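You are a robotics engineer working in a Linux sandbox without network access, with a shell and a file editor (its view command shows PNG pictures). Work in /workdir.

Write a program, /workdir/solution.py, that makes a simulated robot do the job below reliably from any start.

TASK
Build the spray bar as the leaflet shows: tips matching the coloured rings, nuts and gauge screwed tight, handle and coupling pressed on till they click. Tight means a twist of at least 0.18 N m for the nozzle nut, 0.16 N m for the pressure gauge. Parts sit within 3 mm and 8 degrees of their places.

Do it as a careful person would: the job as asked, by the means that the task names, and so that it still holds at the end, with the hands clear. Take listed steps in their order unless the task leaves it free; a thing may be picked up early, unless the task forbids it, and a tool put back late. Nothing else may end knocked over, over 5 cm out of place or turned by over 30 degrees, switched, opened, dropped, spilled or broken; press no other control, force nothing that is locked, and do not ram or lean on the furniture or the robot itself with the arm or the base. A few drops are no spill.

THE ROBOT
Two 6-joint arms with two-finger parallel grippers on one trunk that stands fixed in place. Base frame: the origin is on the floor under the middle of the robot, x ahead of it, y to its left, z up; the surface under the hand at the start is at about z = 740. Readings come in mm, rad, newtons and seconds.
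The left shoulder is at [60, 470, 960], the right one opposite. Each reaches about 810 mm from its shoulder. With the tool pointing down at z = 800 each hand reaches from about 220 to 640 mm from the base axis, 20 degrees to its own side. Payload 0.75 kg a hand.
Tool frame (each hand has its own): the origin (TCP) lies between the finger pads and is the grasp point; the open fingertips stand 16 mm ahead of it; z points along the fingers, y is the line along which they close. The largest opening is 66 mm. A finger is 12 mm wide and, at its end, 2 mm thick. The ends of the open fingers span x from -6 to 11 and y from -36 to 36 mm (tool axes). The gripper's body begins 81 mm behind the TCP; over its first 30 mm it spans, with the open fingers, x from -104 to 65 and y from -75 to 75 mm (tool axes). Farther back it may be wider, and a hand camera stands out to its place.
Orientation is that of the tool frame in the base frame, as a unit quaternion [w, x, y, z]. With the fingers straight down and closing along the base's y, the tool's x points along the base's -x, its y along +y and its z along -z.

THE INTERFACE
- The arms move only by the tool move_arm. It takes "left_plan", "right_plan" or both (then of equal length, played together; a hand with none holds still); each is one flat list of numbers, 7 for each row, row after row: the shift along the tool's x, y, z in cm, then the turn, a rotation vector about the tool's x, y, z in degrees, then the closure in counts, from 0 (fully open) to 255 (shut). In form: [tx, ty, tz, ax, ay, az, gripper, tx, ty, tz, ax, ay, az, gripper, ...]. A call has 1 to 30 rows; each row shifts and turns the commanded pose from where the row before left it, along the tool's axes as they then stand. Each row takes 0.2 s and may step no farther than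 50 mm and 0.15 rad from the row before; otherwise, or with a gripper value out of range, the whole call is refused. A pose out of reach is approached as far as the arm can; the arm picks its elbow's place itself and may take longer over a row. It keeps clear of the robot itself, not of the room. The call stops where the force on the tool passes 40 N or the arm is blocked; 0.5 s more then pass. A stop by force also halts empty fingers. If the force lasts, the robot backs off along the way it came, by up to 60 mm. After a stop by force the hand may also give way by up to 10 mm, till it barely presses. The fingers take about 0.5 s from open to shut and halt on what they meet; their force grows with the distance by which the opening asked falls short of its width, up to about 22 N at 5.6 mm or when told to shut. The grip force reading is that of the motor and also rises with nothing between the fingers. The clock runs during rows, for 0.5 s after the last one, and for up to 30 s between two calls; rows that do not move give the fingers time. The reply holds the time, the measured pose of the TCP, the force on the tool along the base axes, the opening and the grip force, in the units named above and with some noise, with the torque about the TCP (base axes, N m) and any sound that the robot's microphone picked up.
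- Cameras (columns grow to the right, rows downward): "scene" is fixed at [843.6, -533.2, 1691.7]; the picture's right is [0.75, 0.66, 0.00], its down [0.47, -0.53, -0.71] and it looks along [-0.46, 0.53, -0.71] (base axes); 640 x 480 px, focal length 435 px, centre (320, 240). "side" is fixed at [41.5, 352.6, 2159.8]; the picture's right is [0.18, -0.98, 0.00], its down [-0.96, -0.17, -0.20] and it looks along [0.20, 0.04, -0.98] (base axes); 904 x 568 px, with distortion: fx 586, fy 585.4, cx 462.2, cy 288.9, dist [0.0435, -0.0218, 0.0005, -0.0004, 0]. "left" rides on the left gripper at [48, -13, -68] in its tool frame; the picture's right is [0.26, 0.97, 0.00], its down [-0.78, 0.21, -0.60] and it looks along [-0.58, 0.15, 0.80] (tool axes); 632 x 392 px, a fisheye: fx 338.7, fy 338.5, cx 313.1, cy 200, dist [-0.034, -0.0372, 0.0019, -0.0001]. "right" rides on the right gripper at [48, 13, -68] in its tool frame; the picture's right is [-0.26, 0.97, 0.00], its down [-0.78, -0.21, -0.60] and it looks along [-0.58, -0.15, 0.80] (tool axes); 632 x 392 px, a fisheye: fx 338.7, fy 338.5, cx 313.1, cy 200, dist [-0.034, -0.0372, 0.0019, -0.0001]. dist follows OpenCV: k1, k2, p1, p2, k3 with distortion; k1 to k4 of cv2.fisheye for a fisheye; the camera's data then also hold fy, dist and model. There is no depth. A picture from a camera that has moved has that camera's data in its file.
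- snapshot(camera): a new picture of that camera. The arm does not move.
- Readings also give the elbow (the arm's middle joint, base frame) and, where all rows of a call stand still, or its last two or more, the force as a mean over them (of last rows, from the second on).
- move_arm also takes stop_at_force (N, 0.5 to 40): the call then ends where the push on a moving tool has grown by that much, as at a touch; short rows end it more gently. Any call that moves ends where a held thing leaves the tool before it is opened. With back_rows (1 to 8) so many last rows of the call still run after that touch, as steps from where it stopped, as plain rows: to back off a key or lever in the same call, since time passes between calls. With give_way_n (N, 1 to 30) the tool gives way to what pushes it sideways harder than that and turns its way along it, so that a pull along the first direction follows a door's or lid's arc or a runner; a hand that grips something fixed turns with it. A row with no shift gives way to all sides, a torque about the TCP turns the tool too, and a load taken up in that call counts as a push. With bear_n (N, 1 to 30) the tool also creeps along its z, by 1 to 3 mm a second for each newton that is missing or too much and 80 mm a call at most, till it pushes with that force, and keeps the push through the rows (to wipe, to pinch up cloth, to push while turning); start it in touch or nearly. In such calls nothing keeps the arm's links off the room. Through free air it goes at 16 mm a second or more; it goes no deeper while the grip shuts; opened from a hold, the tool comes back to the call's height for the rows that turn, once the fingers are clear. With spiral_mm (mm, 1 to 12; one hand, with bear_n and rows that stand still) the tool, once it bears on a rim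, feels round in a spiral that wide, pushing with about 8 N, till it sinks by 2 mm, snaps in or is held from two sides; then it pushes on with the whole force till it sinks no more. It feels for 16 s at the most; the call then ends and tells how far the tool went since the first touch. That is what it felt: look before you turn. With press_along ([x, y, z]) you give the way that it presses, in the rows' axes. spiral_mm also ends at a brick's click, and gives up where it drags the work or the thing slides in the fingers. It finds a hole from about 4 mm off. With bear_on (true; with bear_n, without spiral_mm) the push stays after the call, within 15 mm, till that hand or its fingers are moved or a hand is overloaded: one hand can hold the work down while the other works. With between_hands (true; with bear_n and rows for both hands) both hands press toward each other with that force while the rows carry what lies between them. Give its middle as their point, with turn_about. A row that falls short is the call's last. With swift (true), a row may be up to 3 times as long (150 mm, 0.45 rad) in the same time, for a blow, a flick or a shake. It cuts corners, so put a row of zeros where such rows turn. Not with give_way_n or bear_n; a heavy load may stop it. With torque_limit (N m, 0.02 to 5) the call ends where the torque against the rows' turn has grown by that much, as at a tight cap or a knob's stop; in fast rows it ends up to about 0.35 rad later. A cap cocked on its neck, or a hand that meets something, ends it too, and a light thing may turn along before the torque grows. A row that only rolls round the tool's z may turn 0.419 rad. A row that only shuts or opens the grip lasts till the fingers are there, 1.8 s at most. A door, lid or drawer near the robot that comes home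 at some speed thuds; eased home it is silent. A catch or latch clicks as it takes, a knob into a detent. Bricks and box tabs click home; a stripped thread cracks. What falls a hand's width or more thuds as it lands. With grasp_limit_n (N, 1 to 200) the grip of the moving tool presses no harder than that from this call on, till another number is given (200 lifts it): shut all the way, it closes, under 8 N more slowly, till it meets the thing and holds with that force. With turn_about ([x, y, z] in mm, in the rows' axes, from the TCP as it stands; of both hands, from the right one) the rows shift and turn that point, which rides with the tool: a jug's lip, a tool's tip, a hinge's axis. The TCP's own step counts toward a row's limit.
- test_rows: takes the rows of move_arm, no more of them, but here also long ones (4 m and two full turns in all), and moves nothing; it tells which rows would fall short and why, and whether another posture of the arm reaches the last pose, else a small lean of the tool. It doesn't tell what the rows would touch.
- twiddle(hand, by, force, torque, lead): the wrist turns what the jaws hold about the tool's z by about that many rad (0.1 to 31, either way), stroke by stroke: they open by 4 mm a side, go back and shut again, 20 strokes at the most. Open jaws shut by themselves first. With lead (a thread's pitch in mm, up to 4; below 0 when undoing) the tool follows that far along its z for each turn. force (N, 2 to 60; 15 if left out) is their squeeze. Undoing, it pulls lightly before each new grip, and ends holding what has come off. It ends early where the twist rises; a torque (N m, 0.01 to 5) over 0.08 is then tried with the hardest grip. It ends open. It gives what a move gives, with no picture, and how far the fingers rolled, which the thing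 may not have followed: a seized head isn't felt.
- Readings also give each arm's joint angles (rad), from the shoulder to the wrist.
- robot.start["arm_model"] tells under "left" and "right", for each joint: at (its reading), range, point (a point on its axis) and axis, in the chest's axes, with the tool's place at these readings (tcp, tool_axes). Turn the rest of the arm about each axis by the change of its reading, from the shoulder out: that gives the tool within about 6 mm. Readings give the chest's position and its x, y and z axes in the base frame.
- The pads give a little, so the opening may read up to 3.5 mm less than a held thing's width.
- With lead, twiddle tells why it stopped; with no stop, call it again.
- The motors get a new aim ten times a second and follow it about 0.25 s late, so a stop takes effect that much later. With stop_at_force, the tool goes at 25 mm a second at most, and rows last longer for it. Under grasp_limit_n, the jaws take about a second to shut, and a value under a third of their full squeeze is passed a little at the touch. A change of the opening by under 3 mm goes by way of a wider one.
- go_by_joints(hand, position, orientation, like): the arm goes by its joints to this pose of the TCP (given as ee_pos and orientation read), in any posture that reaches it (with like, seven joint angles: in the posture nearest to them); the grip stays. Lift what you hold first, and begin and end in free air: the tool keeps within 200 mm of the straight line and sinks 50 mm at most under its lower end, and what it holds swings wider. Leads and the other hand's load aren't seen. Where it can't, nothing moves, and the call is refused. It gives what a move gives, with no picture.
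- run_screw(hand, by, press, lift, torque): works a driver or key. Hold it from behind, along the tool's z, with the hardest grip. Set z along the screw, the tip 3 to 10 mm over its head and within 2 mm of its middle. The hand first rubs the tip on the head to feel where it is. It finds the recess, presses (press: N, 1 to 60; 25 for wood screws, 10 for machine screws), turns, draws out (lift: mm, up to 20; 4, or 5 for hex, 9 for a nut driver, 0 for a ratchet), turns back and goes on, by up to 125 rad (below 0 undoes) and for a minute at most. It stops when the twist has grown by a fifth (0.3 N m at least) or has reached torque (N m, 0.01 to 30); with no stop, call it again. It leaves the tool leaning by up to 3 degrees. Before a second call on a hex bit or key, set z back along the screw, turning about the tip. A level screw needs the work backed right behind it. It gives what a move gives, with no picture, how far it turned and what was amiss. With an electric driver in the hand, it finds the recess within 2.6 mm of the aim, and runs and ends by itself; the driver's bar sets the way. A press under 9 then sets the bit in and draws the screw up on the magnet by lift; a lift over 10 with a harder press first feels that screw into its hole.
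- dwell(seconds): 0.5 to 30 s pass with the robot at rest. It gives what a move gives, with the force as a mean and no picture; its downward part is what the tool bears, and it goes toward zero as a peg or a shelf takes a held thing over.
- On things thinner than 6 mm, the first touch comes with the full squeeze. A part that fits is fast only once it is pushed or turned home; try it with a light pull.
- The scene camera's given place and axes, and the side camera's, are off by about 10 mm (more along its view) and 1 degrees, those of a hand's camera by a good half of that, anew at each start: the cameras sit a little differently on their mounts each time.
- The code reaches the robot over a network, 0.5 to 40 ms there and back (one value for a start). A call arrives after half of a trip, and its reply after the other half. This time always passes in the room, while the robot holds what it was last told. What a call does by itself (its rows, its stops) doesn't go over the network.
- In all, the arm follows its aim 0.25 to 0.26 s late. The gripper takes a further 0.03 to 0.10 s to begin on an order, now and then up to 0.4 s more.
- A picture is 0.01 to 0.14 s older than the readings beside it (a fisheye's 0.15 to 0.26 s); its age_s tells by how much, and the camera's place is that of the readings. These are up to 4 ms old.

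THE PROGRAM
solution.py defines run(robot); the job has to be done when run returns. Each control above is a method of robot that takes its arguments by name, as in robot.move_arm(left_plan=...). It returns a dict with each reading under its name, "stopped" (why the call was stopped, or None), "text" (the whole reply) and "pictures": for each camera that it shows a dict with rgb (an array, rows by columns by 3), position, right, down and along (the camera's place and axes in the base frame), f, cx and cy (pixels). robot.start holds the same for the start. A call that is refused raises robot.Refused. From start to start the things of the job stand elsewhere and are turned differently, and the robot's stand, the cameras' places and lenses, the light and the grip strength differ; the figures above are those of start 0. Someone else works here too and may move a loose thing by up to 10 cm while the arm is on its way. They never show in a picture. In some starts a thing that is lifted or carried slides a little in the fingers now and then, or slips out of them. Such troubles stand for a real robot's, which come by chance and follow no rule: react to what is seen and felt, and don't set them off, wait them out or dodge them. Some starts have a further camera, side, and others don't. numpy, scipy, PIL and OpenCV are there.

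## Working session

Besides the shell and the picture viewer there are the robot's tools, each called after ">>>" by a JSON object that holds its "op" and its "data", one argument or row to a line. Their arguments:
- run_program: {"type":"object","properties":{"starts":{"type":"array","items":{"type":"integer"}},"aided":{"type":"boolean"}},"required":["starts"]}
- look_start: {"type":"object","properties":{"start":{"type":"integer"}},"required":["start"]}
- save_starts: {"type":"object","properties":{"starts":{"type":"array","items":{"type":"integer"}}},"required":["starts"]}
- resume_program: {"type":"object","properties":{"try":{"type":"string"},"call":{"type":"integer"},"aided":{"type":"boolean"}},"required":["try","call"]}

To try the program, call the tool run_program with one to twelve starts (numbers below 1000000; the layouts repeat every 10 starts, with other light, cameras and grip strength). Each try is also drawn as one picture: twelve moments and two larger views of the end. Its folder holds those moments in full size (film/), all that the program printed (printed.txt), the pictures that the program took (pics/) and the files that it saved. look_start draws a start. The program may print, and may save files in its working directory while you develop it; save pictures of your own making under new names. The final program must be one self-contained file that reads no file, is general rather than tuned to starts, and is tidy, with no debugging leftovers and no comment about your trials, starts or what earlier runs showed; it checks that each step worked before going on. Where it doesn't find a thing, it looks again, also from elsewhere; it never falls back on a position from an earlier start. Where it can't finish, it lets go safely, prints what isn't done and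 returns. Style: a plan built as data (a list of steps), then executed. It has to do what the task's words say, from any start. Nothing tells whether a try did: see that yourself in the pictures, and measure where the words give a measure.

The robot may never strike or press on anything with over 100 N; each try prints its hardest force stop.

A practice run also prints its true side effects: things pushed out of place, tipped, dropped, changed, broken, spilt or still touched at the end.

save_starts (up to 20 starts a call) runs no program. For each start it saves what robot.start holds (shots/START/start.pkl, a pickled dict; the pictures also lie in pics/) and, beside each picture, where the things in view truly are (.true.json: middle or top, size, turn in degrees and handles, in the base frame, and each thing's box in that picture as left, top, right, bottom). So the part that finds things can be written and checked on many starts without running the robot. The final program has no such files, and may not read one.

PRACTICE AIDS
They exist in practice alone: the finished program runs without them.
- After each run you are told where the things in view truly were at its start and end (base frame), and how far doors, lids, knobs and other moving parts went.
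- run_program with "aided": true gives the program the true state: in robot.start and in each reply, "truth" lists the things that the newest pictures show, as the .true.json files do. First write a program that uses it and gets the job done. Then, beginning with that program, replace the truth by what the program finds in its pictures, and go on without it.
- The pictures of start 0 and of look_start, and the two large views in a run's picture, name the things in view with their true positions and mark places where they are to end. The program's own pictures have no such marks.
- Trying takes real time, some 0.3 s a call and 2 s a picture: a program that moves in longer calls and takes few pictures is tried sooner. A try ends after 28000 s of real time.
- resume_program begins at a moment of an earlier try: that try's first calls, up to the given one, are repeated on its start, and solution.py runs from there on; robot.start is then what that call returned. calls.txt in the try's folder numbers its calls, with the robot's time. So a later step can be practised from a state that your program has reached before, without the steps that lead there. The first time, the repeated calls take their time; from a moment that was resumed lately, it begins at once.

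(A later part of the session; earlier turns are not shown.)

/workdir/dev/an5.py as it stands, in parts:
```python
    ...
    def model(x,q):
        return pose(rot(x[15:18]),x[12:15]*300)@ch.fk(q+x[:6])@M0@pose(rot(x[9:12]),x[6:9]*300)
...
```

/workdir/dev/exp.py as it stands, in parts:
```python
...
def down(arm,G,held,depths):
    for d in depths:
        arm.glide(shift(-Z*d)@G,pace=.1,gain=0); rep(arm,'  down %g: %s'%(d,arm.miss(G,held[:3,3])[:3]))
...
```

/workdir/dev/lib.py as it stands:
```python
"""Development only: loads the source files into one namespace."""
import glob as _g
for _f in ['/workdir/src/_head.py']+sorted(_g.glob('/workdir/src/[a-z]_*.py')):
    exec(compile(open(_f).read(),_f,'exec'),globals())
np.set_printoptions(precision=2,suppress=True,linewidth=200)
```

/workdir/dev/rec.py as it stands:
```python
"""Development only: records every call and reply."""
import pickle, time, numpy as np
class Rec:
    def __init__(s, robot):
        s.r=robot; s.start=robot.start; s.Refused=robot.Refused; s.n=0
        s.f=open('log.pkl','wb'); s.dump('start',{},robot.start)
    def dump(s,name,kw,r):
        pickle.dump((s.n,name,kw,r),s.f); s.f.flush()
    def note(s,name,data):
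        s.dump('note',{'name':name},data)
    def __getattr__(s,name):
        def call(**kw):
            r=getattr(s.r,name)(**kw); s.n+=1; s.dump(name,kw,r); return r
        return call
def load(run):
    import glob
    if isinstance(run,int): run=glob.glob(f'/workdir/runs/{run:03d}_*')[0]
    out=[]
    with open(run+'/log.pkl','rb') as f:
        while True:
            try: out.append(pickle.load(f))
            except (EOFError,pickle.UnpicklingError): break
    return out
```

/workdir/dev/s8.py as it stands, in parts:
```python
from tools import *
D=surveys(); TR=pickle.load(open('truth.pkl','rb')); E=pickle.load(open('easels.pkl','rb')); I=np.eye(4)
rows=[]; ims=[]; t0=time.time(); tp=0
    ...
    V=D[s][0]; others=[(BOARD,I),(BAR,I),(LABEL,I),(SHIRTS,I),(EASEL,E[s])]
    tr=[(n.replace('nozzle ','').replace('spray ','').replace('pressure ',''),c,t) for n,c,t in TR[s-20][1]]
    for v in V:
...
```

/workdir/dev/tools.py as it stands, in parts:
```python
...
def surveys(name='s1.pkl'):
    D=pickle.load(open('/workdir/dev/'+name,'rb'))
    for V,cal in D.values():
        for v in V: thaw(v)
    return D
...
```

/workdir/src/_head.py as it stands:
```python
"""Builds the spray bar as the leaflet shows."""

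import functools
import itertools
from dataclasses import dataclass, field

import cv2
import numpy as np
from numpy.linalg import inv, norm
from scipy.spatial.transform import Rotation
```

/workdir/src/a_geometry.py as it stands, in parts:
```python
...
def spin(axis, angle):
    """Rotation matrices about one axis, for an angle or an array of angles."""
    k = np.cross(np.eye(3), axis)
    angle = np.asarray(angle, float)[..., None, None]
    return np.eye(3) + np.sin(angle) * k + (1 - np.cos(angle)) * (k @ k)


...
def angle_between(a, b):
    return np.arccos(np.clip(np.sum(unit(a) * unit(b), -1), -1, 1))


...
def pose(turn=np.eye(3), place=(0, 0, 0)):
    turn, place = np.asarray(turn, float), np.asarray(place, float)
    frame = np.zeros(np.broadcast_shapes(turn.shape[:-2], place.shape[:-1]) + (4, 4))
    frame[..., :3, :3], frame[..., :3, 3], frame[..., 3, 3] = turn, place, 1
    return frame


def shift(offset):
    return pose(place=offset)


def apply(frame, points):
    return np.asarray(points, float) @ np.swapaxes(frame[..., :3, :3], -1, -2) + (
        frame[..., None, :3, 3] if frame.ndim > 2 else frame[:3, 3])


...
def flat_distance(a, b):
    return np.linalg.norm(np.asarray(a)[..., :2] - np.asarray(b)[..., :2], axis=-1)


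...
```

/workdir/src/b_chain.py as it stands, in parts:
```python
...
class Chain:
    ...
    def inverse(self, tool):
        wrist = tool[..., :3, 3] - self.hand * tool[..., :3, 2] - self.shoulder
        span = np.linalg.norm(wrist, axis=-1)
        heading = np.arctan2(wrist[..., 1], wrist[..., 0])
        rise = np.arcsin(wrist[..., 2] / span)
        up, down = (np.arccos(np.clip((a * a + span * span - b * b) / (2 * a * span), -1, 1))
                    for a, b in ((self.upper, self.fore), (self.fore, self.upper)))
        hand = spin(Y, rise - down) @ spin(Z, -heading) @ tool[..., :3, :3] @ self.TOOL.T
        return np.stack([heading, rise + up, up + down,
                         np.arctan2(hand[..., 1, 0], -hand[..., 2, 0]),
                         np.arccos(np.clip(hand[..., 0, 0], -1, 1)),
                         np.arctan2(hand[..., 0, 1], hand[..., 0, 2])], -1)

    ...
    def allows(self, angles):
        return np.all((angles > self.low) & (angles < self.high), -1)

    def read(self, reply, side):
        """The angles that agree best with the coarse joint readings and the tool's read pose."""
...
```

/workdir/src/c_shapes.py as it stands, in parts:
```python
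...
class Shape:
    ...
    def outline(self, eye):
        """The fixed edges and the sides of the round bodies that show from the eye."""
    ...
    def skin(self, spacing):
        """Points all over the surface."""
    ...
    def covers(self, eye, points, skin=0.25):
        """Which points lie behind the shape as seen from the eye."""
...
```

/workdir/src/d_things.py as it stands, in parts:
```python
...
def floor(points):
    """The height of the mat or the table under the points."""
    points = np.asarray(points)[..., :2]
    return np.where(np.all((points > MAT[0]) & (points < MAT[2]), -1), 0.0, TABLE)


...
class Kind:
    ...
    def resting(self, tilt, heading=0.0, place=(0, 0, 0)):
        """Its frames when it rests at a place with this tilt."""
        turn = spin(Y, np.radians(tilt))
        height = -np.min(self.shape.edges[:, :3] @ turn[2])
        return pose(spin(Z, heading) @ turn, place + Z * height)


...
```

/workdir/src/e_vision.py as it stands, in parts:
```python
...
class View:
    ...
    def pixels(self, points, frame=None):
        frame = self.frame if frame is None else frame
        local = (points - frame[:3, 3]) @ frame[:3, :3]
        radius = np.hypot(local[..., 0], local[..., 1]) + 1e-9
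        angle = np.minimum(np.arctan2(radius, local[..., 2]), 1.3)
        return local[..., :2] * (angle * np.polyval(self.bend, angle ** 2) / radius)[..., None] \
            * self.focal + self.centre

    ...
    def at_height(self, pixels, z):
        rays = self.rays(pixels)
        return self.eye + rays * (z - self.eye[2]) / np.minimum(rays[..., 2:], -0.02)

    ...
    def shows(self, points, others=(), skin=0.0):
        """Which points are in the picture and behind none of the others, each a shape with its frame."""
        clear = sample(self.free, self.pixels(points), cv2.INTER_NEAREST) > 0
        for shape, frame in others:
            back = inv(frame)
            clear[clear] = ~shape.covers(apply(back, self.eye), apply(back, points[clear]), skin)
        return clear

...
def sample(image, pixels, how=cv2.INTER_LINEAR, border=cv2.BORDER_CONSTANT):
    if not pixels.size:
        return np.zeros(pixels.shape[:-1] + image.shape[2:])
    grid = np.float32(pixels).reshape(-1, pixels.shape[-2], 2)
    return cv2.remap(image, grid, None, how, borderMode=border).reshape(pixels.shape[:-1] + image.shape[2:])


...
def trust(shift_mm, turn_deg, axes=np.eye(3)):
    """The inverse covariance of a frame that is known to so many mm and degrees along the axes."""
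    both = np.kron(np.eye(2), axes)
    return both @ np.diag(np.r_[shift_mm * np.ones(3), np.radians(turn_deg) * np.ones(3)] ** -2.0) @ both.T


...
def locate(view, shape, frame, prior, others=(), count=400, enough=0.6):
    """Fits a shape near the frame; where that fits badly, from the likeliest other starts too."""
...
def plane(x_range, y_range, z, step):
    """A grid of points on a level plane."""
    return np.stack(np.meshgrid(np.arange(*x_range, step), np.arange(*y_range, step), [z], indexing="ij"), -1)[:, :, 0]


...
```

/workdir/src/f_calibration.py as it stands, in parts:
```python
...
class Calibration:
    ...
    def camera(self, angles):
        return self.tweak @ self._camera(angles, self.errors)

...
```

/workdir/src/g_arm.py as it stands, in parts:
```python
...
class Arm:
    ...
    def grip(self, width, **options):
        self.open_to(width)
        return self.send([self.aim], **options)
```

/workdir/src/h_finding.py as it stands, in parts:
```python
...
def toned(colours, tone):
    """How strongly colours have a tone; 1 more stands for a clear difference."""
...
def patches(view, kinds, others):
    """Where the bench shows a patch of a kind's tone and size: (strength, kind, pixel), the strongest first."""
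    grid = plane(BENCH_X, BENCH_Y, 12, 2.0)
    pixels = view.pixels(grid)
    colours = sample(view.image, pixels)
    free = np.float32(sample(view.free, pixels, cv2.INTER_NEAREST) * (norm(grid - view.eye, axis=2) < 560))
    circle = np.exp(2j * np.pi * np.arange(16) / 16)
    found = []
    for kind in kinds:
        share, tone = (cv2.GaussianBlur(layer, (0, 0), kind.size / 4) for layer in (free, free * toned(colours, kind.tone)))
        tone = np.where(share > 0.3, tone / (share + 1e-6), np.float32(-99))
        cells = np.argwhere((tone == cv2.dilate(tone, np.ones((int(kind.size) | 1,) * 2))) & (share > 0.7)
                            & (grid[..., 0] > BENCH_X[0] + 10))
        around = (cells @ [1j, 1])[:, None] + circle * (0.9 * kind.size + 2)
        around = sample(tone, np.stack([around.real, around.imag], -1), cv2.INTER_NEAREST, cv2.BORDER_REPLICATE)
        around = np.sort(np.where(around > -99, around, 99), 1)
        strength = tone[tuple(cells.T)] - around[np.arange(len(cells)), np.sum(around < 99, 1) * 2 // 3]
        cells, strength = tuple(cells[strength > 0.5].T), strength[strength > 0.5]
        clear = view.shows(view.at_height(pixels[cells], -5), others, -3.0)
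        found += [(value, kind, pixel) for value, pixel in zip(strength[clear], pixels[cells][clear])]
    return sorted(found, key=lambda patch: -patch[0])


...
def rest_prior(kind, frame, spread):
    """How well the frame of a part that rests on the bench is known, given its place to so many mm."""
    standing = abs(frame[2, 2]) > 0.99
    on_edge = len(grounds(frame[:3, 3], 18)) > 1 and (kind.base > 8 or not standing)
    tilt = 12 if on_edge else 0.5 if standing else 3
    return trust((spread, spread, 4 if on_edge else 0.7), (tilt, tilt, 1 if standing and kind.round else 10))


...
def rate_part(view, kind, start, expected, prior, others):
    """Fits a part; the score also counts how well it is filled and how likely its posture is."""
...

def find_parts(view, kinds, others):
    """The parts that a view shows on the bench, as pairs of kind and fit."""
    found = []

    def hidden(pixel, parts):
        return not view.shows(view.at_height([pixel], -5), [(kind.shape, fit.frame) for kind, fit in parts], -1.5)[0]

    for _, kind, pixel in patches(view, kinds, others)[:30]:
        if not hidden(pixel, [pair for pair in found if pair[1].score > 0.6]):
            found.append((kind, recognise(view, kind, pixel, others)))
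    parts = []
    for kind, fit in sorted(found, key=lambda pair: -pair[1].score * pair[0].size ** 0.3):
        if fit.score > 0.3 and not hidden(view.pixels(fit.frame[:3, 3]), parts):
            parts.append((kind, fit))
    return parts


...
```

```bash
cd /workdir; python - <<'EOF'
import re
def sub(f,a,b):
    s=open(f).read(); assert s.count(a)==1,(f,a,s.count(a)); open(f,'w').write(s.replace(a,b))
sub('src/b_chain.py','''        rise = np.arcsin(wrist[..., 2] / span)
''','''        rise = np.arcsin(wrist[..., 2] / span)
        span = np.minimum(span, 0.995 * (self.upper + self.fore))
''')
sub('src/h_finding.py','''def find_parts(view, kinds, others):
    """The parts that a view shows on the bench, as pairs of kind and fit."""
    found = []

    def hidden(pixel, parts):
        return not view.shows(view.at_height([pixel], -5), [(kind.shape, fit.frame) for kind, fit in parts], -1.5)[0]

    for _, kind, pixel in patches(view, kinds, others)[:30]:
        if not hidden(pixel, [pair for pair in found if pair[1].score > 0.6]):
''','''def find_parts(view, kinds, others, known=()):
    """The parts that a view shows on the bench, as pairs of kind and fit; known pairs of kind and frame come first."""
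    found = [(kind, rate_part(view, kind, frame, frame, rest_prior(kind, frame, 4), others)) for kind, frame in known]

    def hidden(pixel, parts):
        return not view.shows(view.at_height([pixel], -5), [(kind.shape, fit.frame) for kind, fit in parts], -1.5)[0]

    places = [(kind, view.pixels(frame[:3, 3])) for kind, frame in known] + patches(view, kinds, others)[:30]
    for kind, pixel in places:
        if not hidden(pixel, [pair for pair in found if pair[1].score > 0.6]):
''')
sub('src/h_finding.py','''size: (strength, kind, pixel), the strongest first."""''','''size: (kind, pixel), the strongest first."""''')
sub('src/h_finding.py','''    return sorted(found, key=lambda patch: -patch[0])''','''    return [patch[1:] for patch in sorted(found, key=lambda patch: -patch[0])]''')
EOF
cat > src/j_bench.py <<'EOF'
# ---------------------------------------------------------------- what is known of the bench

@dataclass(eq=False)
class Part:
    kind: Kind
    frame: np.ndarray
    belief: float = 0.0     # the running mean of its scores in the views that should show it
    merit: float = 0.0      # how good the sighting was that its frame comes from

    @property
    def place(self):
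        return self.frame[:3, 3]

    @property
    def body(self):
        return self.kind.shape, self.frame


def nearness(eye, points):
    """How surely a camera makes out a part at this distance."""
    return np.interp(norm(points - eye, axis=-1), (170, 300, 480, 560), (0.85, 0.55, 0.35, 0))


def levelled(frame):
    """The frame's shift along the mat and its turn about the vertical."""
    return pose(spin(Z, np.arctan2(frame[1, 0], frame[0, 0])), frame[:3, 3] * (1, 1, 0))


class Bench:
    """The bar, the easel and the loose parts in the board's frame, kept up to date from the pictures."""

    CELLS = plane((-230, 320), (-500, 600), 10, 30).reshape(-1, 3)

    def __init__(self):
        self.bar, self.easel = np.eye(4), None
        self.built = BAR                    # the bar with what has been put on it
        self.loose = []
        self.wanted = list(KINDS)
        self.unseen = np.ones(len(self.CELLS))
        self.ring_votes = np.zeros((len(NOZZLES), len(TIPS)))

    def fixtures(self):
        level = np.eye(4)
        return [(BOARD, level), (LABEL, level), (SHIRTS, level), (EASEL, self.easel), (self.built, self.bar)]

    def parts(self, kind=None, belief=0.2):
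        return [part for part in self.loose if part.belief > belief and kind in (None, part.kind)]

    def bodies(self, without=None):
        """All that stands on the bench, save for what is at the given place."""
        return self.fixtures() + [part.body for part in self.parts(belief=0.15)
                                  if without is None or flat_distance(part.place, without) > 14]

    def follow_bar(self, view, held):
        """Fits the bar in a view and keeps up with it if it has slid."""
        others = self.fixtures()[:-1] + held
        fit = locate(view, self.built, self.bar, trust((3, 3, 0.5), (0.15, 0.15, 0.6)), others, 0, 0)
        if fit.score < 0.4 and fit.seen > 0.15:
            moved = locate(view, self.built, self.bar, trust((30, 30, 0.5), (0.15, 0.15, 5)), others, 4000, 1)
            if moved.score > 0.5 and moved.count > 80:
                fit = moved
        if fit.score > 0.4 and fit.count > 40:
            self.bar = levelled(fit.frame)
        return fit

    def read_rings(self, view, held):
        for votes, y in zip(self.ring_votes, NOZZLES):
            points = apply(self.bar, rim(14.3, RING_TOP + 0.3).at(0, y).edges[:, :3])
            points = points[view.shows(points, self.bodies() + held, 0.0)]
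            if len(points) > 5:
                colours = sample(view.image, view.pixels(points[None]))
                votes += [np.sum(np.tanh(toned(colours, tip.tone)) * nearness(view.eye, points)) for tip in TIPS]

    def ring_tips(self):
        """The kind of tip that each ring asks for; None where its colour isn't clear yet."""
        return [TIPS[votes.argmax()] if votes.max() > 2 + 2 * np.median(votes) else None for votes in self.ring_votes]

    def _clarity(self, view, part, held):
        points = apply(part.frame, part.kind.shape.outline(apply(inv(part.frame), view.eye))[:, :3])
        if not view.shows(points).any():
            return 0.0
        return np.mean(view.shows(points, self.bodies(part.place) + held, 1.5)) ** 3 * nearness(view.eye, part.place)

    def take_stock(self, view, held):
        """Brings the list of loose parts in line with what a view shows."""
        weights = {part: self._clarity(view, part, held) for part in self.loose}
        known = [(part.kind, part.frame) for part in self.parts() if weights[part] > 0.15]
        scores = {}
        for kind, fit in find_parts(view, self.wanted, self.fixtures() + held, known):
            twins = [part for part in self.loose if part.kind is kind and part not in scores]
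            part = min(twins, key=lambda part: flat_distance(part.place, fit.frame[:3, 3]), default=None)
            if part is None or flat_distance(part.place, fit.frame[:3, 3]) > 18:
                part = Part(kind, fit.frame)
                self.loose.append(part)
            scores[part] = fit.score
            weights[part] = max(self._clarity(view, Part(kind, fit.frame), held), 0.2)
            if weights[part] * fit.score > 0.7 * part.merit:
                part.frame, part.merit = fit.frame, weights[part] * fit.score
        for part, weight in weights.items():
            part.belief += weight * (scores.get(part, 0.0) - part.belief)
        self.loose = self.parts(belief=0.08)
        self.unseen *= 1 - view.shows(self.CELLS, self.bodies() + held) * nearness(view.eye, self.CELLS)

    def suspect(self, place, reach):
        """Makes the surroundings of a place the first to be searched."""
        self.unseen = 0.15 + self.unseen / 2 + 2 * np.exp(-(flat_distance(self.CELLS, place) / reach) ** 2 / 2)
EOF
cat > dev/s11.py <<'EOF'
from tools import *
D=surveys(); TR=pickle.load(open('truth.pkl','rb')); E=pickle.load(open('easels.pkl','rb')); B={}
for s in map(int,sys.argv[1].split(',')):
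    V=D[s][0]; b=Bench(); b.easel=E[s]; t=time.time(); bars=[]
    tr=[(n.replace('nozzle ','').replace('spray ','').replace('pressure ',''),c,t) for n,c,t in TR[s-20][1]]
    for v in [V[i] for i in (7,8,9,0,1,2,3,4,5,6,10,11,12,13)]:
        f=b.follow_bar(v,[]); g=gap(f.frame,np.eye(4)); bars.append('%.2f/%.2f(%.1f %.1f %.1f)'%(f.score,f.seen,*g[:3])); b.read_rings(v,[]); b.take_stock(v,[])
    print(s,'%.1fs'%(time.time()-t),[k and k.name[0] for k in b.ring_tips()],b.ring_votes.round().astype(int).tolist()); print('  ',' '.join(bars))
    out=[]; hit=set()
    for p in sorted(b.loose,key=lambda p:(p.kind.name,-p.belief)):
        j=min(range(len(tr)),key=lambda j:flat_distance(tr[j][1],p.place)); d=flat_distance(tr[j][1],p.place); true=d<14 and tr[j][0]==p.kind.name
        if true: hit.add(j)
        tilt=np.degrees(np.arccos(p.frame[2,2]))
        out.append('%s%s %.2f'%('' if true else '?',p.kind.name[:4],p.belief)+(' t%.0f/%.0f'%(tilt,tr[j][2] if true else -1) if tilt>8 or true and tr[j][2]>8 else '')+(' (%d %d)'%tuple(p.place[:2]) if not true else ' d%.0f'%d if d>2.5 else ''))
    print('  ',', '.join(out),'MISSED',[(tr[j][0],tr[j][1]) for j in range(len(tr)) if j not in hit])
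    B[s]=([(p.kind.name,p.frame,p.belief) for p in b.loose],b.easel)
pickle.dump(B,open('s11_%s.pkl'%sys.argv[1][:2],'wb'))
EOF
cd dev; (python s11.py 20,21,22,23,24 > o1.txt 2>&1 &  python s11.py 25,26,27,28,29 > o2.txt 2>&1; wait); cat o1.txt o2.txt
```

```text
20 7.5s ['r', 'y', 'b', 'y', 'r'] [[25, 0, 0], [0, 30, 0], [0, 0, 23], [0, 24, 0], [30, 0, 0]]
   0.67/0.39(0.0 0.1 -0.1) 0.69/0.91(0.2 0.3 -0.2) 0.75/0.29(-0.1 0.0 -0.1) 0.63/0.31(-0.1 0.1 -0.0) 0.57/0.78(0.1 -0.2 -0.1) 0.66/0.23(-0.1 -0.2 -0.2) 0.00/0.00(-0.1 -0.2 -0.0) 0.00/0.00(-0.1 -0.2 -0.0) 0.00/0.00(-0.1 -0.2 -0.0) 0.00/0.00(-0.1 -0.2 -0.0) 0.00/0.00(-0.1 -0.2 -0.0) 0.00/0.00(-0.1 -0.2 -0.0) 0.00/0.00(-0.1 -0.2 -0.0) 0.00/0.00(-0.1 -0.2 -0.0)
   blue 0.74, ?coup 0.80 (-174 -137), gaug 0.66, ?hand 0.52 (-83 -69), nut 0.74, nut 0.60, nut 0.53, nut 0.53, nut 0.50, red  0.48, red  0.35, stra 0.59, stra 0.56, stra 0.46, stra 0.34, stra 0.27, yell 0.66, yell 0.55 MISSED []
21 7.7s ['r', 'y', 'b', 'y', 'r'] [[41, 0, 0], [0, 31, 0], [0, 0, 26], [0, 26, 0], [38, 0, 0]]
   0.52/0.39(0.8 0.4 -0.3) 0.60/0.76(0.4 0.3 -0.2) 0.71/0.95(0.2 0.2 -0.2) 0.66/0.35(0.5 -0.1 0.2) 0.67/0.59(0.1 -0.0 0.0) 0.73/0.91(0.1 -0.1 -0.1) 0.00/0.00(0.1 -0.1 -0.0) 0.00/0.00(0.1 -0.1 -0.0) 0.00/0.00(0.1 -0.1 -0.0) 0.00/0.00(0.1 -0.1 -0.0) 0.00/0.00(0.1 -0.1 -0.0) 0.00/0.00(0.1 -0.1 -0.0) 0.00/0.00(0.1 -0.1 -0.0) 0.00/0.00(0.1 -0.1 -0.0)
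   blue 0.79, ?coup 0.73 (-186 -166), gaug 0.47, ?hand 0.51 (116 -299), nut 0.72, nut 0.69, nut 0.65, nut 0.58, nut 0.49, red  0.72, red  0.63, stra 0.65, stra 0.58, stra 0.57, stra 0.51, stra 0.39, yell 0.53, yell 0.50 MISSED []
22 14.4s ['r', 'y', 'b', 'y', 'r'] [[25, 0, 0], [0, 39, 0], [0, 0, 29], [0, 27, 0], [27, 0, 0]]
   0.61/0.60(0.2 0.0 0.0) 0.67/0.69(0.5 0.4 -0.4) 0.78/0.98(0.2 0.1 -0.1) 0.53/0.23(-0.3 -0.3 0.3) 0.47/0.50(0.6 -0.5 -0.1) 0.53/0.77(0.3 -0.7 -0.4) 0.00/0.00(0.3 -0.7 -0.0) 0.00/0.00(0.3 -0.7 -0.0) 0.00/0.00(0.3 -0.7 -0.0) 0.00/0.00(0.3 -0.7 -0.0) 0.00/0.00(0.3 -0.7 -0.0) 0.00/0.00(0.3 -0.7 -0.0) 0.86/0.04(0.5 0.1 0.0) 0.76/0.09(0.6 0.0 -0.1)
   blue 0.41 t0/105, ?coup 0.59 (96 -418), gaug 0.60, ?hand 0.26 (-133 -420), nut 0.54, nut 0.53 d6, nut 0.53, nut 0.43, nut 0.41, red  0.73, red  0.27, ?red  0.15 (-155 -433), ?red  0.11 (-120 -412), stra 0.52, stra 0.48, stra 0.47, stra 0.47, stra 0.38, yell 0.68, yell 0.67 MISSED []
23 11.9s ['r', 'y', 'b', 'y', 'r'] [[22, 0, 0], [0, 26, 0], [0, 0, 31], [0, 27, 0], [23, 0, 0]]
   0.65/0.39(0.3 -0.0 -0.2) 0.64/0.81(0.3 0.5 -0.4) 0.68/0.59(0.0 0.1 -0.2) 0.54/0.32(0.2 0.2 -0.2) 0.42/0.73(-0.2 -0.1 -0.3) 0.52/0.46(-0.4 0.6 0.3) 0.00/0.00(-0.4 0.6 0.0) 0.00/0.00(-0.4 0.6 0.0) 0.00/0.00(-0.4 0.6 0.0) 0.00/0.00(-0.4 0.6 0.0) 0.00/0.00(-0.4 0.6 0.0) 0.00/0.00(-0.4 0.6 0.0) 0.00/0.00(-0.4 0.6 0.0) 0.00/0.00(-0.4 0.6 0.0)
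   blue 0.65, ?coup 0.56 t89/-1 (149 -232), gaug 0.35, ?hand 0.70 (-82 -375), nut 0.68 t21/21 d3, nut 0.59, nut 0.56, nut 0.44, nut 0.43, red  0.73, red  0.73, stra 0.51 d4, stra 0.48, stra 0.43, stra 0.40, stra 0.39 d7, ?stra 0.09 t87/-1 (152 450), yell 0.50, yell 0.38 MISSED []
24 12.1s ['r', 'y', 'b', 'y', 'r'] [[33, 0, 0], [0, 35, 0], [0, 0, 27], [0, 29, 0], [44, 0, 0]]
   0.51/0.28(0.3 -0.1 0.2) 0.58/0.72(0.3 0.2 -0.0) 0.66/0.86(0.2 0.2 -0.1) 0.56/0.45(1.1 -0.1 -0.2) 0.51/0.64(0.0 0.1 -0.3) 0.61/0.93(0.1 -0.1 -0.2) 0.00/0.00(0.1 -0.1 -0.0) 0.00/0.00(0.1 -0.1 -0.0) 0.74/0.03(0.8 -0.3 0.0) 0.64/0.07(0.0 -0.0 -0.0) 0.00/0.00(0.1 -0.1 -0.0) 0.00/0.00(0.1 -0.1 -0.0) 0.00/0.00(0.1 -0.1 -0.0) 0.00/0.00(0.1 -0.1 -0.0)
   blue 0.40 t114/105 d4, ?coup 0.31 (145 -397), gaug 0.45, ?hand 0.40 (-186 -370), nut 0.60, nut 0.41, nut 0.40, nut 0.40, nut 0.38, red  0.66, red  0.60, stra 0.54, stra 0.46, stra 0.43, stra 0.24, ?stra 0.11 (168 -417), stra 0.09, yell 0.41, yell 0.15 MISSED []
25 7.5s ['r', 'y', 'b', 'y', 'r'] [[21, 0, 0], [0, 29, 0], [0, 0, 42], [0, 31, 0], [25, 0, 0]]
   0.47/0.48(0.2 0.2 0.1) 0.57/0.90(0.5 0.4 -0.4) 0.73/0.30(-0.2 -0.2 -0.6) 0.69/0.15(-0.0 0.2 0.0) 0.55/0.89(0.4 -0.5 -0.2) 0.69/0.56(-0.0 -0.3 -0.0) 0.00/0.00(-0.0 -0.3 -0.0) 0.00/0.00(-0.0 -0.3 -0.0) 0.00/0.00(-0.0 -0.3 -0.0) 0.53/0.09(-0.1 0.4 0.0) 0.00/0.00(-0.1 0.4 0.0) 0.00/0.00(-0.1 0.4 0.0) 0.24/0.08(-0.4 -0.1 -0.0) 0.62/0.25(-0.1 0.1 0.0)
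   blue 0.69, ?coup 0.58 (98 -84), gaug 0.57, ?hand 0.59 (118 -382), nut 0.72 t24/25, nut 0.62 t18/17, nut 0.61, nut 0.53, nut 0.38, ?nut 0.19 t93/-1 (-128 222), red  0.61, red  0.45, stra 0.53, stra 0.52, stra 0.43, stra 0.41, stra 0.41, yell 0.54, yell 0.53 MISSED []
26 11.2s ['r', 'y', 'b', 'y', 'r'] [[24, 0, 0], [0, 32, 0], [0, 0, 31], [0, 29, 0], [31, 0, 0]]
   0.59/0.44(0.5 0.3 0.1) 0.62/0.87(0.2 0.5 -0.4) 0.68/0.28(-0.1 0.3 -0.3) 0.58/0.29(-0.1 0.2 0.2) 0.49/0.74(0.0 -0.1 0.1) 0.61/0.63(-0.1 -0.2 -0.0) 0.00/0.00(-0.1 -0.2 -0.0) 0.00/0.00(-0.1 -0.2 -0.0) 0.00/0.00(-0.1 -0.2 -0.0) 0.00/0.00(-0.1 -0.2 -0.0) 0.00/0.00(-0.1 -0.2 -0.0) 0.00/0.00(-0.1 -0.2 -0.0) 0.00/0.00(-0.1 -0.2 -0.0) 0.00/0.00(-0.1 -0.2 -0.0)
   blue 0.73, ?coup 0.72 (-211 -115), gaug 0.57 d3, ?hand 0.41 t79/-1 (-106 -447), nut 0.55, nut 0.54, nut 0.51, nut 0.47, nut 0.39, red  0.71, red  0.60, stra 0.55, stra 0.54 d4, stra 0.48, stra 0.27, yell 0.60, yell 0.55 MISSED [('strainer', array([-116.83,   50.9 ,   16.  ]))]
27 13.7s ['r', 'y', 'b', 'y', 'r'] [[25, 0, 0], [0, 28, 0], [0, 0, 27], [0, 23, 0], [19, 0, 0]]
   0.52/0.39(0.2 0.1 -0.1) 0.57/0.93(0.4 0.4 -0.3) 0.54/0.34(-0.3 -0.0 -0.3) 0.51/0.30(-0.3 0.2 -0.0) 0.40/0.69(-0.3 -0.0 -0.2) 0.48/0.47(-0.8 1.6 -0.8) 0.00/0.00(-0.8 1.6 -0.0) 0.00/0.00(-0.8 1.6 -0.0) 0.00/0.00(-0.8 1.6 -0.0) 0.00/0.00(-0.8 1.6 -0.0) 0.00/0.00(-0.8 1.6 -0.0) 0.00/0.00(-0.8 1.6 -0.0) 0.00/0.00(-0.8 1.6 -0.0) 0.00/0.00(-0.8 1.6 -0.0)
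   blue 0.57, ?coup 0.50 (89 -101), gaug 0.33, ?hand 0.61 (90 -233), nut 0.51, nut 0.46, nut 0.46, nut 0.32, nut 0.25 d3, ?nut 0.15 t67/-1 (141 -297), red  0.59, red  0.45, stra 0.34, stra 0.30 d3, stra 0.22, stra 0.20, ?stra 0.18 t99/-1 (128 275), yell 0.58, yell 0.57 MISSED [('strainer', array([-134.7,   22.2,   16. ]))]
28 8.2s ['r', 'y', 'b', 'y', 'r'] [[22, 0, 0], [0, 30, 0], [0, 0, 23], [0, 20, 0], [24, 0, 0]]
   0.46/0.39(1.0 0.2 -0.4) 0.53/0.92(0.5 0.6 -0.5) 0.47/0.20(-0.3 0.5 -0.9) 0.73/0.26(-0.3 -0.1 0.1) 0.59/0.87(0.2 -0.0 0.0) 0.68/0.28(-0.3 -0.1 -0.1) 0.00/0.00(-0.3 -0.1 -0.0) 0.00/0.00(-0.3 -0.1 -0.0) 0.00/0.00(-0.3 -0.1 -0.0) 0.00/0.00(-0.3 -0.1 -0.0) 0.00/0.00(-0.3 -0.1 -0.0) 0.00/0.00(-0.3 -0.1 -0.0) 0.00/0.00(-0.3 -0.1 -0.0) 0.00/0.00(-0.3 -0.1 -0.0)
   blue 0.57, ?coup 0.50 (72 -292), gaug 0.63, ?hand 0.63 (164 -245), nut 0.75 t18/18 d3, nut 0.65, nut 0.44, nut 0.42, nut 0.32, ?nut 0.09 t39/-1 (116 -378), red  0.73, red  0.47, stra 0.56, stra 0.52, stra 0.52, stra 0.41, stra 0.21, yell 0.56, yell 0.49 MISSED []
29 10.8s ['r', 'y', 'b', 'y', 'r'] [[25, 0, 0], [0, 35, 0], [0, 0, 23], [0, 32, 0], [40, 0, 0]]
   0.52/0.39(0.3 -0.0 -0.3) 0.59/0.92(0.5 0.6 -0.5) 0.64/0.40(0.1 0.0 -0.0) 0.62/0.23(-0.7 -0.2 0.3) 0.53/0.91(0.4 0.2 -0.1) 0.61/0.50(-0.1 -0.1 -0.1) 0.00/0.00(-0.1 -0.1 -0.0) 0.00/0.00(-0.1 -0.1 -0.0) 0.82/0.02(1.2 -0.6 0.1) 0.64/0.22(0.8 -1.2 -0.2) 0.00/0.00(0.8 -1.2 -0.0) 0.00/0.00(0.8 -1.2 -0.0) 0.00/0.00(0.8 -1.2 -0.0) 0.00/0.00(0.8 -1.2 -0.0)
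   blue 0.59, ?coup 0.66 (-212 -143), gaug 0.48, ?hand 0.47 (-197 -223), nut 0.57, nut 0.56, nut 0.49, nut 0.39, nut 0.33, red  0.66, red  0.54, stra 0.55, stra 0.50, stra 0.49, stra 0.39, stra 0.10, yell 0.67, yell 0.43 MISSED []
```

```bash
cd /workdir; cat > src/i_room.py <<'EOF'
# ---------------------------------------------------------------- room for the hand

@functools.cache
def finger_points(opening):
    points = []
    for hull in FINGER_HULLS:
        shares = np.linspace(0, 1, 9)[:, None, None, None]
        between = (hull[:, None] + shares * (hull - hull[:, None])).reshape(-1, 3)
        points.append(between[np.unique((between / (6, 9, 7)).round(), axis=0, return_index=True)[1]])
    points = np.vstack(points + FINGER_HULLS) + Y * opening / 2
    return np.vstack([points, points * (1, -1, 1)])


class Room:
    """Height maps of what stands on the bench, grown by several margins."""

    CORNER, STEP, CELLS = np.array([-480.0, -760.0]), 2.0, (520, 800)
    MARGINS = (2, 5, 9, 15, 24)
    PRICES = np.array([np.inf, 4.0, 1.2, 0.4, 0.1, 0.0])     # by how many of the margins are kept
    BODY = HAND.skin(15.0)

    def __init__(self, bodies, seat=None):
        """What is stacked at the seat, if one is given, does not count."""
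        heights = np.full(self.CELLS, -99, np.float32)
        for shape, frame in bodies:
            points = apply(frame, shape.points)
            if seat is not None:
                points = points[(flat_distance(points, seat) > 27) | (points[:, 2] < RING_TOP + 1)]
            np.maximum.at(heights, self._cells(points), points[:, 2])
        self.maps = [cv2.dilate(heights, cv2.getStructuringElement(cv2.MORPH_ELLIPSE, (margin + 1 | 1,) * 2))
                     + 0.6 * margin for margin in self.MARGINS]

    def _cells(self, points):
        cells = np.int32((points[..., :2] - self.CORNER) / self.STEP + 0.5)
        return cells[..., 0].clip(0, self.CELLS[0] - 1), cells[..., 1].clip(0, self.CELLS[1] - 1)

    def free(self, points):
        """How far each point is from the nearest thing."""
        return self.STEP * cv2.distanceTransform(np.uint8(self.maps[0] < -50), cv2.DIST_L2, 5)[self._cells(points)]

    def kept(self, frames, points, above):
        """How many of the margins the points keep in each frame; none unless so far above the bench."""
        points = apply(np.float32(frames), np.float32(points))
        cells = self._cells(points)
        going = np.flatnonzero(np.all(points[..., 2] > floor(points) + above, 1))
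        kept = np.zeros(len(frames), int)
        for heights in self.maps:
            going = going[np.all(points[going, :, 2] > heights[cells[0][going], cells[1][going]], 1)]
            kept[going] += 1
        return kept

    def price(self, tools, opening):
        """What it costs in room to have the hand at these frames with its fingers this far apart."""
        price = self.PRICES[self.kept(tools, finger_points(opening), 1.0)]
        fits = np.isfinite(price)
        price[fits] += self.PRICES[np.maximum(self.kept(tools[fits], self.BODY, 5.0) - 1, 0)] - self.PRICES[-2]
        return price
EOF
cat > src/k_planning.py <<'EOF'
# ---------------------------------------------------------------- choosing grasps, routes and ways

TURNS = pose(spin(Z, np.radians(np.arange(0, 360, 15))))
LEANS = np.radians(np.arange(-175, 181, 5))
RELAY = 4.0     # the cost of setting a part down on its way


def opening_for(width):
    return np.minimum(np.round(width) + 14, 66)


@functools.cache
def grasps(kind):
    """The tool's frames in a part's frame, one for each grip and lean, and the widths that they hold."""
    frames = [pose(spin(Z, turn) @ spin(Y, LEANS) @ DOWN, Z * height) @ shift(Z * beyond - PAD)
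              for _, turn, height, beyond in kind.grips]
    return np.concatenate(frames), np.repeat([grip[0] for grip in kind.grips], len(LEANS))


def likenesses(kind, frame):
    """The frames in which a part looks the same as in the given one."""
    if not kind.round:
        return frame @ TURNS[::12]
    axis = frame[:3, 2]
    return pose(spin(Z, np.arctan2(axis[1], axis[0])) @ spin(Y, angle_between(axis, Z)), frame[:3, 3]) @ TURNS


def hand_costs(arm, room, tools, widths, fuss=1.0):
    """What it costs an arm to come straight down to each of the tool's frames; infinity where it can't."""
    lean, cant = angle_between(tools[..., :3, 2], -Z), np.abs(tools[..., 2, 1])
    costs = np.where((lean < 1.1) & (cant < 0.45), fuss * (lean / 0.6) ** 2 + (cant / 0.2) ** 2, np.inf)
    live = np.isfinite(costs)
    if live.any():
        angles, above = (arm.model.angles(shift(Z * height) @ tools[live]) for height in (0, 50))
        slack = np.minimum(angles - arm.chain.low, arm.chain.high - angles)
        strain = 3 * np.maximum(0.2 - slack, 0).sum(1) + 0.2 * angles[:, 3] ** 2
        costs[live] += np.where(arm.chain.allows(angles) & arm.chain.allows(above), strain, np.inf)
    for width in np.unique(widths):
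        live = np.isfinite(costs) & (widths == width)
        costs[live] += room.price(tools[live], opening_for(width))
    return costs


def cheapest(arm, tools, costs):
    """The index of the best of the tool's frames, counting how far the wrist has to turn for it."""
    live = np.isfinite(costs)
    if not live.any():
        return None
    total = np.full(costs.shape, np.inf)
    total[live] = costs[live] + 0.15 * np.abs(arm.model.angles(tools[live]) - arm.angles)[:, 3:].sum(1)
    return np.unravel_index(total.argmin(), total.shape)


def free_spots(arms, room, shared, count):
    """Places on the mat with room around them; shared ones lie where both arms reach."""
    grid = plane(MAT[::2, 0] + (25, -25), MAT[::2, 1] + (40, -40), 0, 5.0).reshape(-1, 3)
    spans = np.array([flat_distance(grid, arm.model.foot[:3, 3]) for arm in arms])
    free = room.free(grid)
    merit = np.minimum(free, 50 if shared else 130) - 0.25 * np.abs(spans.max(0) if shared else spans.min(0)).clip(550)
    merit[free < 27] = -np.inf
    spots = []
    while len(spots) < count and np.isfinite(merit.max()):
        spots.append(grid[merit.argmax()])
        merit[flat_distance(grid, spots[-1]) < (40 if shared else 90)] = -np.inf
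    return spots


@dataclass(eq=False)
class Goal:
    frames: np.ndarray      # the part's frames, any of which will do
    rest: float = 0.0       # the cost of what is left from there
    seat: bool = False


class Route:
    """The cheapest way to bring a part of some kind to a seat: straight, or set down once or twice between."""

    def __init__(self, arms, bench, kind, seat):
        self.arms, self.bench, self.kind, self.seat = arms, bench, kind, seat
        self.grasps, self.widths = grasps(kind)
        self.goals, self.onward = [], {arm: np.full(len(self.widths), np.inf) for arm in arms}
        room = Room(bench.bodies(), seat[:3, 3])
        picks = {(part, arm): self.pick_costs(arm, part)[1].min(0) + 10 * max(0.4 - part.belief, 0)
                 for part in bench.parts(kind) for arm in arms}
        for relays, goals in enumerate(self._stages(room)):
            for goal in goals:
                self.goals.append(goal)
                for arm in arms:
                    self.onward[arm] = np.minimum(self.onward[arm], self._put_costs(arm, room, goal).min(0))
            costs = {pair: np.min(cost + self.onward[pair[1]]) for pair, cost in picks.items()}
            self.part, self.arm = min(costs, key=costs.get)
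            self.cost = costs[self.part, self.arm]
            if self.cost < (relays + 1) * (RELAY + 1):
                break

    def _stages(self, room):
        """The seat; then spots to stand the part on; then spots to stand it askew or lay it down."""
        kind = self.kind
        yield [Goal(likenesses(kind, self.seat), seat=True)]
        headings = [0.0] if kind.round else np.arange(4) * np.pi / 4
        spots = free_spots(self.arms, room, True, 6)
        yield (upright := self._relays(room, [kind.resting(0, h, spot) for spot in spots for h in headings]))
        spots = free_spots(self.arms, room, False, 4)
        yield (roomy := self._relays(room, [kind.resting(0, h, spot) for spot in spots for h in headings]))
        askew = [Goal(np.concatenate([goal.frames @ pose(spin(Y, tilt)) for tilt in (-0.175, 0.175)]), goal.rest + 2)
                 for goal in upright + roomy]
        side = min(kind.rests, key=lambda tilt: abs(tilt - 90))
        yield askew + self._relays(room, [kind.resting(side, h * np.pi / 4, spot) for spot in spots for h in range(8)])

    def _relays(self, room, frames):
        goals = []
        for frame in frames:
            goal = Goal(likenesses(self.kind, frame))
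            goal.rest = RELAY + min(np.min(self._put_costs(arm, room, goal) + self.onward[arm]) for arm in self.arms)
            if np.isfinite(goal.rest):
                goals.append(goal)
        return goals

    def _put_costs(self, arm, room, goal):
        tools = goal.frames[:, None] @ self.grasps
        return goal.rest + hand_costs(arm, room, tools, self.widths, 2 if goal.seat else 1)

    def pick_costs(self, arm, part):
        tools = likenesses(self.kind, part.frame)[:, None] @ self.grasps
        return tools, hand_costs(arm, Room(self.bench.bodies(part.place)), tools, self.widths)

    def pick(self, part):
        """How the chosen arm is to take a part: the tool's frame, the part's frame in it, and the width; or None."""
        tools, costs = self.pick_costs(self.arm, part)
        best = cheapest(self.arm, tools, costs + self.onward[self.arm])
        return best and (tools[best], inv(self.grasps[best[1]]), self.widths[best[1]])

    def put(self, held, width):
        """The goal for the part as it is held, and its frame there; or None."""
        room = Room(self.bench.bodies(), self.seat[:3, 3])
        goals = [goal for goal in self.goals for _ in goal.frames]
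        frames = np.concatenate([goal.frames for goal in self.goals])
        costs = np.concatenate([goal.rest + hand_costs(self.arm, room, goal.frames @ inv(held), width, 1 + goal.seat)
                                for goal in self.goals])
        costs[[not goal.seat for goal in goals] & (room.free(frames[:, :3, 3]) < 25)] = np.inf
        best = cheapest(self.arm, frames @ inv(held), costs)
        return best and (goals[best[0]], frames[best])


def best_stroke(arms, room, kind, seat):
    """The arm that turns a seated part best, the tool's frame where its strokes begin, and their angle."""
    step = np.radians(5)
    frames, widths = (values[np.abs(LEANS) < 0.75] for values in grasps(kind))
    tools = (seat @ pose(spin(Z, -step * np.arange(72))))[:, None] @ frames
    best = (np.inf, None, None, 0.0)
    for arm in arms:
        costs = hand_costs(arm, room, tools, widths)
        worst = costs
        for count in range(1, 65):
            worst = np.maximum(worst, np.roll(costs, -count, 0))
            start = np.unravel_index(worst.argmin(), worst.shape)
            best = min(best, (worst[start] + 5 / (count * step), arm, tools[start], count * step), key=lambda o: o[0])
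    return best[1:]


def way_to(arm, room, goal, cargo):
    """A smooth path of angles to the goal that stays well above things, the cargo's points included."""
    ends = np.array([arm.tool, goal])
    first, last = arm.angles, arm.model.angles(goal)
    share = np.linspace(0, 1, 61)[:, None]
    blend = np.hstack([math.comb(5, k) * share ** k * (1 - share) ** (5 - k) for k in range(6)])
    points = np.vstack([finger_points(66)[::3], finger_points(0)[::3], cargo])
    best = (np.inf, None)
    for height, back in itertools.product((0, 125, 165, 215, 290), (0, 70, 150)):
        raised = ends.copy()
        raised[:, 2, 3] = np.maximum(raised[:, 2, 3], height)
        drawn = shift(-X * back) @ raised
        knots = arm.model.angles(np.array([raised[0], drawn[0], drawn[1], raised[1]]))
        knots[:, 5] = first[5], first[5], last[5], last[5]
        path = blend @ np.vstack([first, knots.clip(arm.chain.low, arm.chain.high), last])
        tools = arm.model.tool(path)
        steps = gap(tools[1:], tools[:-1])
        lower = shift(-Z * 8) @ tools[1:]
        kept = np.minimum(room.kept(lower, points, 50), room.kept(lower, Room.BODY[::2], 50))
        across = norm(steps[:, :2], axis=1) + 60 * norm(steps[:, 3:], axis=1)
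        cost = norm(steps[:, :3], axis=1).sum() + np.array([200, 40, 20, 10, 4, 0])[kept] @ across
        best = min(best, (cost, path), key=lambda option: option[0])
    return best[1]


def best_viewpoint(arms, bench, dice):
    """The arm and the tool's frame from which most of what is still unseen would show."""
    bodies = bench.bodies()
    room, best = Room(bodies), (-np.inf, None, None)
    for arm in arms:
        count = 900
        turns = spin(Z, dice.uniform(-2.6, 2.6, count)) @ spin(Y, dice.uniform(-0.35, 0.25, count)) @ DOWN
        tools = pose(turns, dice.uniform((-290, -520, 130), (110, 560, 270), (count, 3)))
        angles = arm.model.angles(tools)
        fit = arm.chain.allows(angles) & (room.kept(shift(-Z * 20) @ tools, Room.BODY, 0) == len(Room.MARGINS))
        fit &= room.kept(shift(-Z * 20) @ tools, finger_points(66), 0) == len(Room.MARGINS)
        tools, angles = tools[fit], angles[fit]
        cameras = arm.model.camera(angles)
        pixels = arm.last_view.pixels(apply(inv(cameras), bench.CELLS), np.eye(4))
        gains = (sample(arm.last_view.free, pixels, cv2.INTER_NEAREST) * bench.unseen
                 * nearness(cameras[:, None, :3, 3], bench.CELLS))
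        effort = 8 + np.abs(angles - arm.angles) @ (3, 2, 1, 0.5, 0.5, 1) + 3 * arm.parked
        for index in np.argsort(-gains.sum(1) / effort)[:25]:
            hidden = np.any([shape.covers(apply(inv(frame), cameras[index, :3, 3]), apply(inv(frame), bench.CELLS))
                             for shape, frame in bodies[3:5]], 0)
            best = max(best, (gains[index] @ ~hidden / effort[index], arm, tools[index]), key=lambda option: option[0])
    return best[1:]
EOF
sed -i 's/^import itertools$/import itertools\nimport math/' src/_head.py
cat > dev/s12.py <<'EOF'
from tools import *
D=surveys(); B={**pickle.load(open('s11_20.pkl','rb')),**pickle.load(open('s11_25.pkl','rb'))}; K={k.name:k for k in KINDS}
TR=pickle.load(open('truth.pkl','rb'))
class FA:
    def __init__(s,h,c): s.side=h; s.model=c; s.chain=c.chain; s.angles=c.chain.inverse(pose(DOWN,(340,450 if h=='left' else -450,980))); s.parked=True
    @property
    def tool(s): return s.model.tool(s.angles)
steps=[(STRAINER,y,57) for y in NOZZLES]+[(TIPS[i],y,84) for i,y in zip((0,1,2,1,0),NOZZLES)]+[(NUT,y,73) for y in NOZZLES]+[(GAUGE,PORT,57),(COUPLING,INLET,58),(HANDLE,VALVE,65)]
def lean(T): return np.degrees(angle_between(T[:3,2],-Z))
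for s in map(int,sys.argv[1].split(',')):
    arms=[FA(h,c) for h,c in D[s][1].items()]; b=Bench(); b.easel=B[s][1]
    b.loose=[Part(K[n],f,0.6) for n,f,be in B[s][0] if be>0.19 or (be>0.085 and n in('yellow tip','strainer') and abs(f[2,2])>.9 and f[1,3]>-400)]
    for n,c,t in TR[s-20][1]:
        if 'strainer' in n and min(flat_distance(c,p.place) for p in b.loose)>15: b.loose.append(Part(STRAINER,shift(c+Z*12.4),.6))
    t0=time.time(); out=[]
    for kind,y,z in steps:
        seat=shift((0,y,z+kind.foot)); txt=kind.name[:4]+':'
        for leg in range(5):
            r=Route(arms,b,kind,seat)
            if not np.isfinite(r.cost): txt+=' IMPOSSIBLE %s'%[p.place.round() for p in b.parts(kind)]; b.loose.remove(r.part); break
            T,held,w=r.pick(r.part); b.loose.remove(r.part); r.arm.angles=r.arm.model.angles(T); g,F=r.put(held,w)
            txt+=' %s%.0f/%.0f'%(r.arm.side[0],lean(T),lean(F@inv(held)))+('(%.0f)'%r.cost if r.cost>7 or g.seat and r.cost>3 else '')
            if g.seat: break
            if F[2,2]>.9: F=kind.resting(0,np.arctan2(F[1,0],F[0,0]),F[:3,3]*[1,1,0])
            b.loose.append(Part(kind,F,.7))
        if kind in(NUT,GAUGE):
            a,T,ang=best_stroke(arms,Room(b.bodies(),seat[:3,3]),kind,seat); txt+=' [%s%.0f %.1f]'%(a.side[0],lean(T),ang)
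        b.built=b.built+kind.shape.at(0,y,z+kind.foot-(3 if kind not in(COUPLING,HANDLE) else 0)); out.append(txt)
    print(s,'%.0fs'%(time.time()-t0),' | '.join(out),flush=True)
EOF
cd dev; (python s12.py 20,21,22,23,24 > o1.txt 2>&1 &  python s12.py 25,26,27,28,29 > o2.txt 2>&1; wait); cat o1.txt o2.txt
```

```text
20 33s stra: r0/0 | stra: r0/0 | stra: r10/10 | stra: l15/15 | stra: l6/5 | red : r0/0 | yell: r1/0 | blue: r5/5 | yell: IMPOSSIBLE [array([104.,  77.,   7.])] | red : r25/25 | nut: l1/0 r0/0 [r0 5.6] | nut: l0/0 r0/0 [r0 5.5] | nut: l30/30(3) [r0 5.5] | nut: l15/15 [r20 2.4] | nut: l25/25 [l5 2.9] | gaug: r0/0 [r0 5.5] | coup: r0/0 l0/0 | hand: r15/15 l0/0
21 34s stra: r10/10 | stra: l0/0 r0/0 | stra: l40/40(5) | stra: l25/25 | stra: l16/15 | red : r0/0 | yell: r0/0 | blue: r5/5 | yell: r20/20 | red : IMPOSSIBLE [array([96., 92.,  8.])] | nut: r15/15 [r0 5.5] | nut: l0/0 r0/0 [r0 5.6] | nut: l1/0 r10/10 [r15 2.4] | nut: l31/30 [r30 1.7] | nut: l31/30 [l20 1.8] | gaug: r1/0 [r0 5.6] | coup: r0/0 l0/0 | hand: r5/0 l0/0
22 31s stra: r5/5 | stra: r25/25 | stra: l1/0 r0/0 | stra: l35/35(4) | stra: l21/20 | red : r0/0 | yell: r0/0 | blue: r20/20 | yell: r15/15 | red : r25/25 | nut: r24/25 [r0 5.5] | nut: l1/0 r0/0 [r0 5.5] | nut: l1/0 r0/0 [r0 5.6] | nut: l35/35(4) [r25 2.1] | nut: l3/0 l20/20 [l35 1.7] | gaug: r6/5 [r0 5.5] | coup: r6/5 l0/0 | hand: r2/0 l10/10
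23 36s stra: r25/25 | stra: l0/0 r0/0 | stra: l35/35(3) | stra: l20/20 | stra: l5/5 | red : r0/0 | yell: r0/0 | blue: r5/5 | yell: r10/10 | red : r25/25 | nut: l1/0 r0/0 [r0 5.6] | nut: l2/0 r0/0 [r0 5.6] | nut: l14/35 [r0 5.5] | nut: l18/20 [r20 2.4] | nut: l11/10 [l10 2.7] | gaug: r0/0 [r0 5.6] | coup: r6/5(9) l50/40(5) | hand: r0/0 l0/0
24 29s stra: r0/0 | stra: r5/5 | stra: l30/30 | stra: l15/15 | stra: l5/5 | red : r15/15 | yell: r5/5 | blue: r4/5(11) r55/50(7) | yell: IMPOSSIBLE [array([ 167., -288.,   -1.])] | red : r20/20 l5/5 | nut: r10/10 [r0 5.6] | nut: l1/0 r5/5 [r10 2.4] | nut: l29/30 [r25 1.7] | nut: l15/15 [l25 1.7] | nut: l25/25 [l10 2.6] | gaug: r9/10 [r0 5.5] | coup: r15/15 l0/0 | hand: r0/0 l0/0
25 29s stra: r0/0 | stra: r15/15 | stra: r15/15 | stra: l25/25 | stra: l15/15 | red : r1/0 | yell: r0/0 | blue: r1/0 | yell: r0/0 | red : l15/15 | nut: r20/20 [r0 5.5] | nut: l0/0 r0/0 [r0 5.6] | nut: l1/0 r0/0 [r0 5.6] | nut: l12/30 [r5 3.1] | nut: l9/30 [l25 1.9] | gaug: r1/0 [r0 5.6] | coup: r5/5 l0/0 | hand: r4/0 l0/0
26 32s stra: r0/0 | stra: l0/0 r0/0 | stra: l31/30 | stra: l15/15 | stra: l15/15 | red : r0/0 | yell: r5/5 | blue: r1/0 | yell: r10/10 | red : r25/25 | nut: r20/20 [r0 5.5] | nut: l1/0 r0/0 [r0 5.6] | nut: l29/30 [r0 5.6] | nut: l16/15 [r20 2.2] | nut: IMPOSSIBLE [array([86., 45., 11.])] [l0 5.6] | gaug: r0/0 [r0 5.6] | coup: l34/35(4) | hand: IMPOSSIBLE [array([-106., -447.,    4.])]
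27 30s stra: r0/0 | stra: l0/0 r0/0 | stra: l30/30 | stra: l15/15 | stra: l0/0 | red : r0/0 | yell: r5/5 | blue: r5/5 | yell: l15/15 | red : r25/25 | nut: r25/25 [r0 5.5] | nut: l1/0 r0/0 [r0 5.5] | nut: l30/30 [r0 5.6] | nut: l15/15 [r20 2.3] | nut: l45/45(6) [l5 3.2] | gaug: r1/0 [r0 5.5] | coup: r1/0 l0/0 | hand: r9/10 l0/0
28 28s stra: r0/0 | stra: r1/0 | stra: r10/10 | stra: l15/15 | stra: l0/0 | red : r0/0 | yell: r0/0 | blue: r0/0 | yell: r15/15 | red : l5/5 | nut: l4/5 r0/0 [r0 5.5] | nut: l1/0 r0/0 [r0 5.6] | nut: l12/30 [r0 5.6] | nut: l20/20 [r20 2.0] | nut: l35/35(4) [l5 3.3] | gaug: r1/0 [r0 5.6] | coup: r5/5 l0/0 | hand: r12/10 l0/0
29 28s stra: r1/0 | stra: r1/0 | stra: l30/30(3) | stra: l19/20 | stra: l21/20 | red : r0/0 | yell: r0/0 | blue: r5/5 | yell: r10/10 | red : r25/25 | nut: l0/0 r0/0 [r0 5.5] | nut: l1/0 r0/0 [r0 5.5] | nut: l34/35(4) [r0 5.6] | nut: l18/20 [r20 2.2] | nut: l5/5 [l10 2.6] | gaug: r1/0 [r0 5.5] | coup: r0/0 l0/0 | hand: r0/0 l0/0
```

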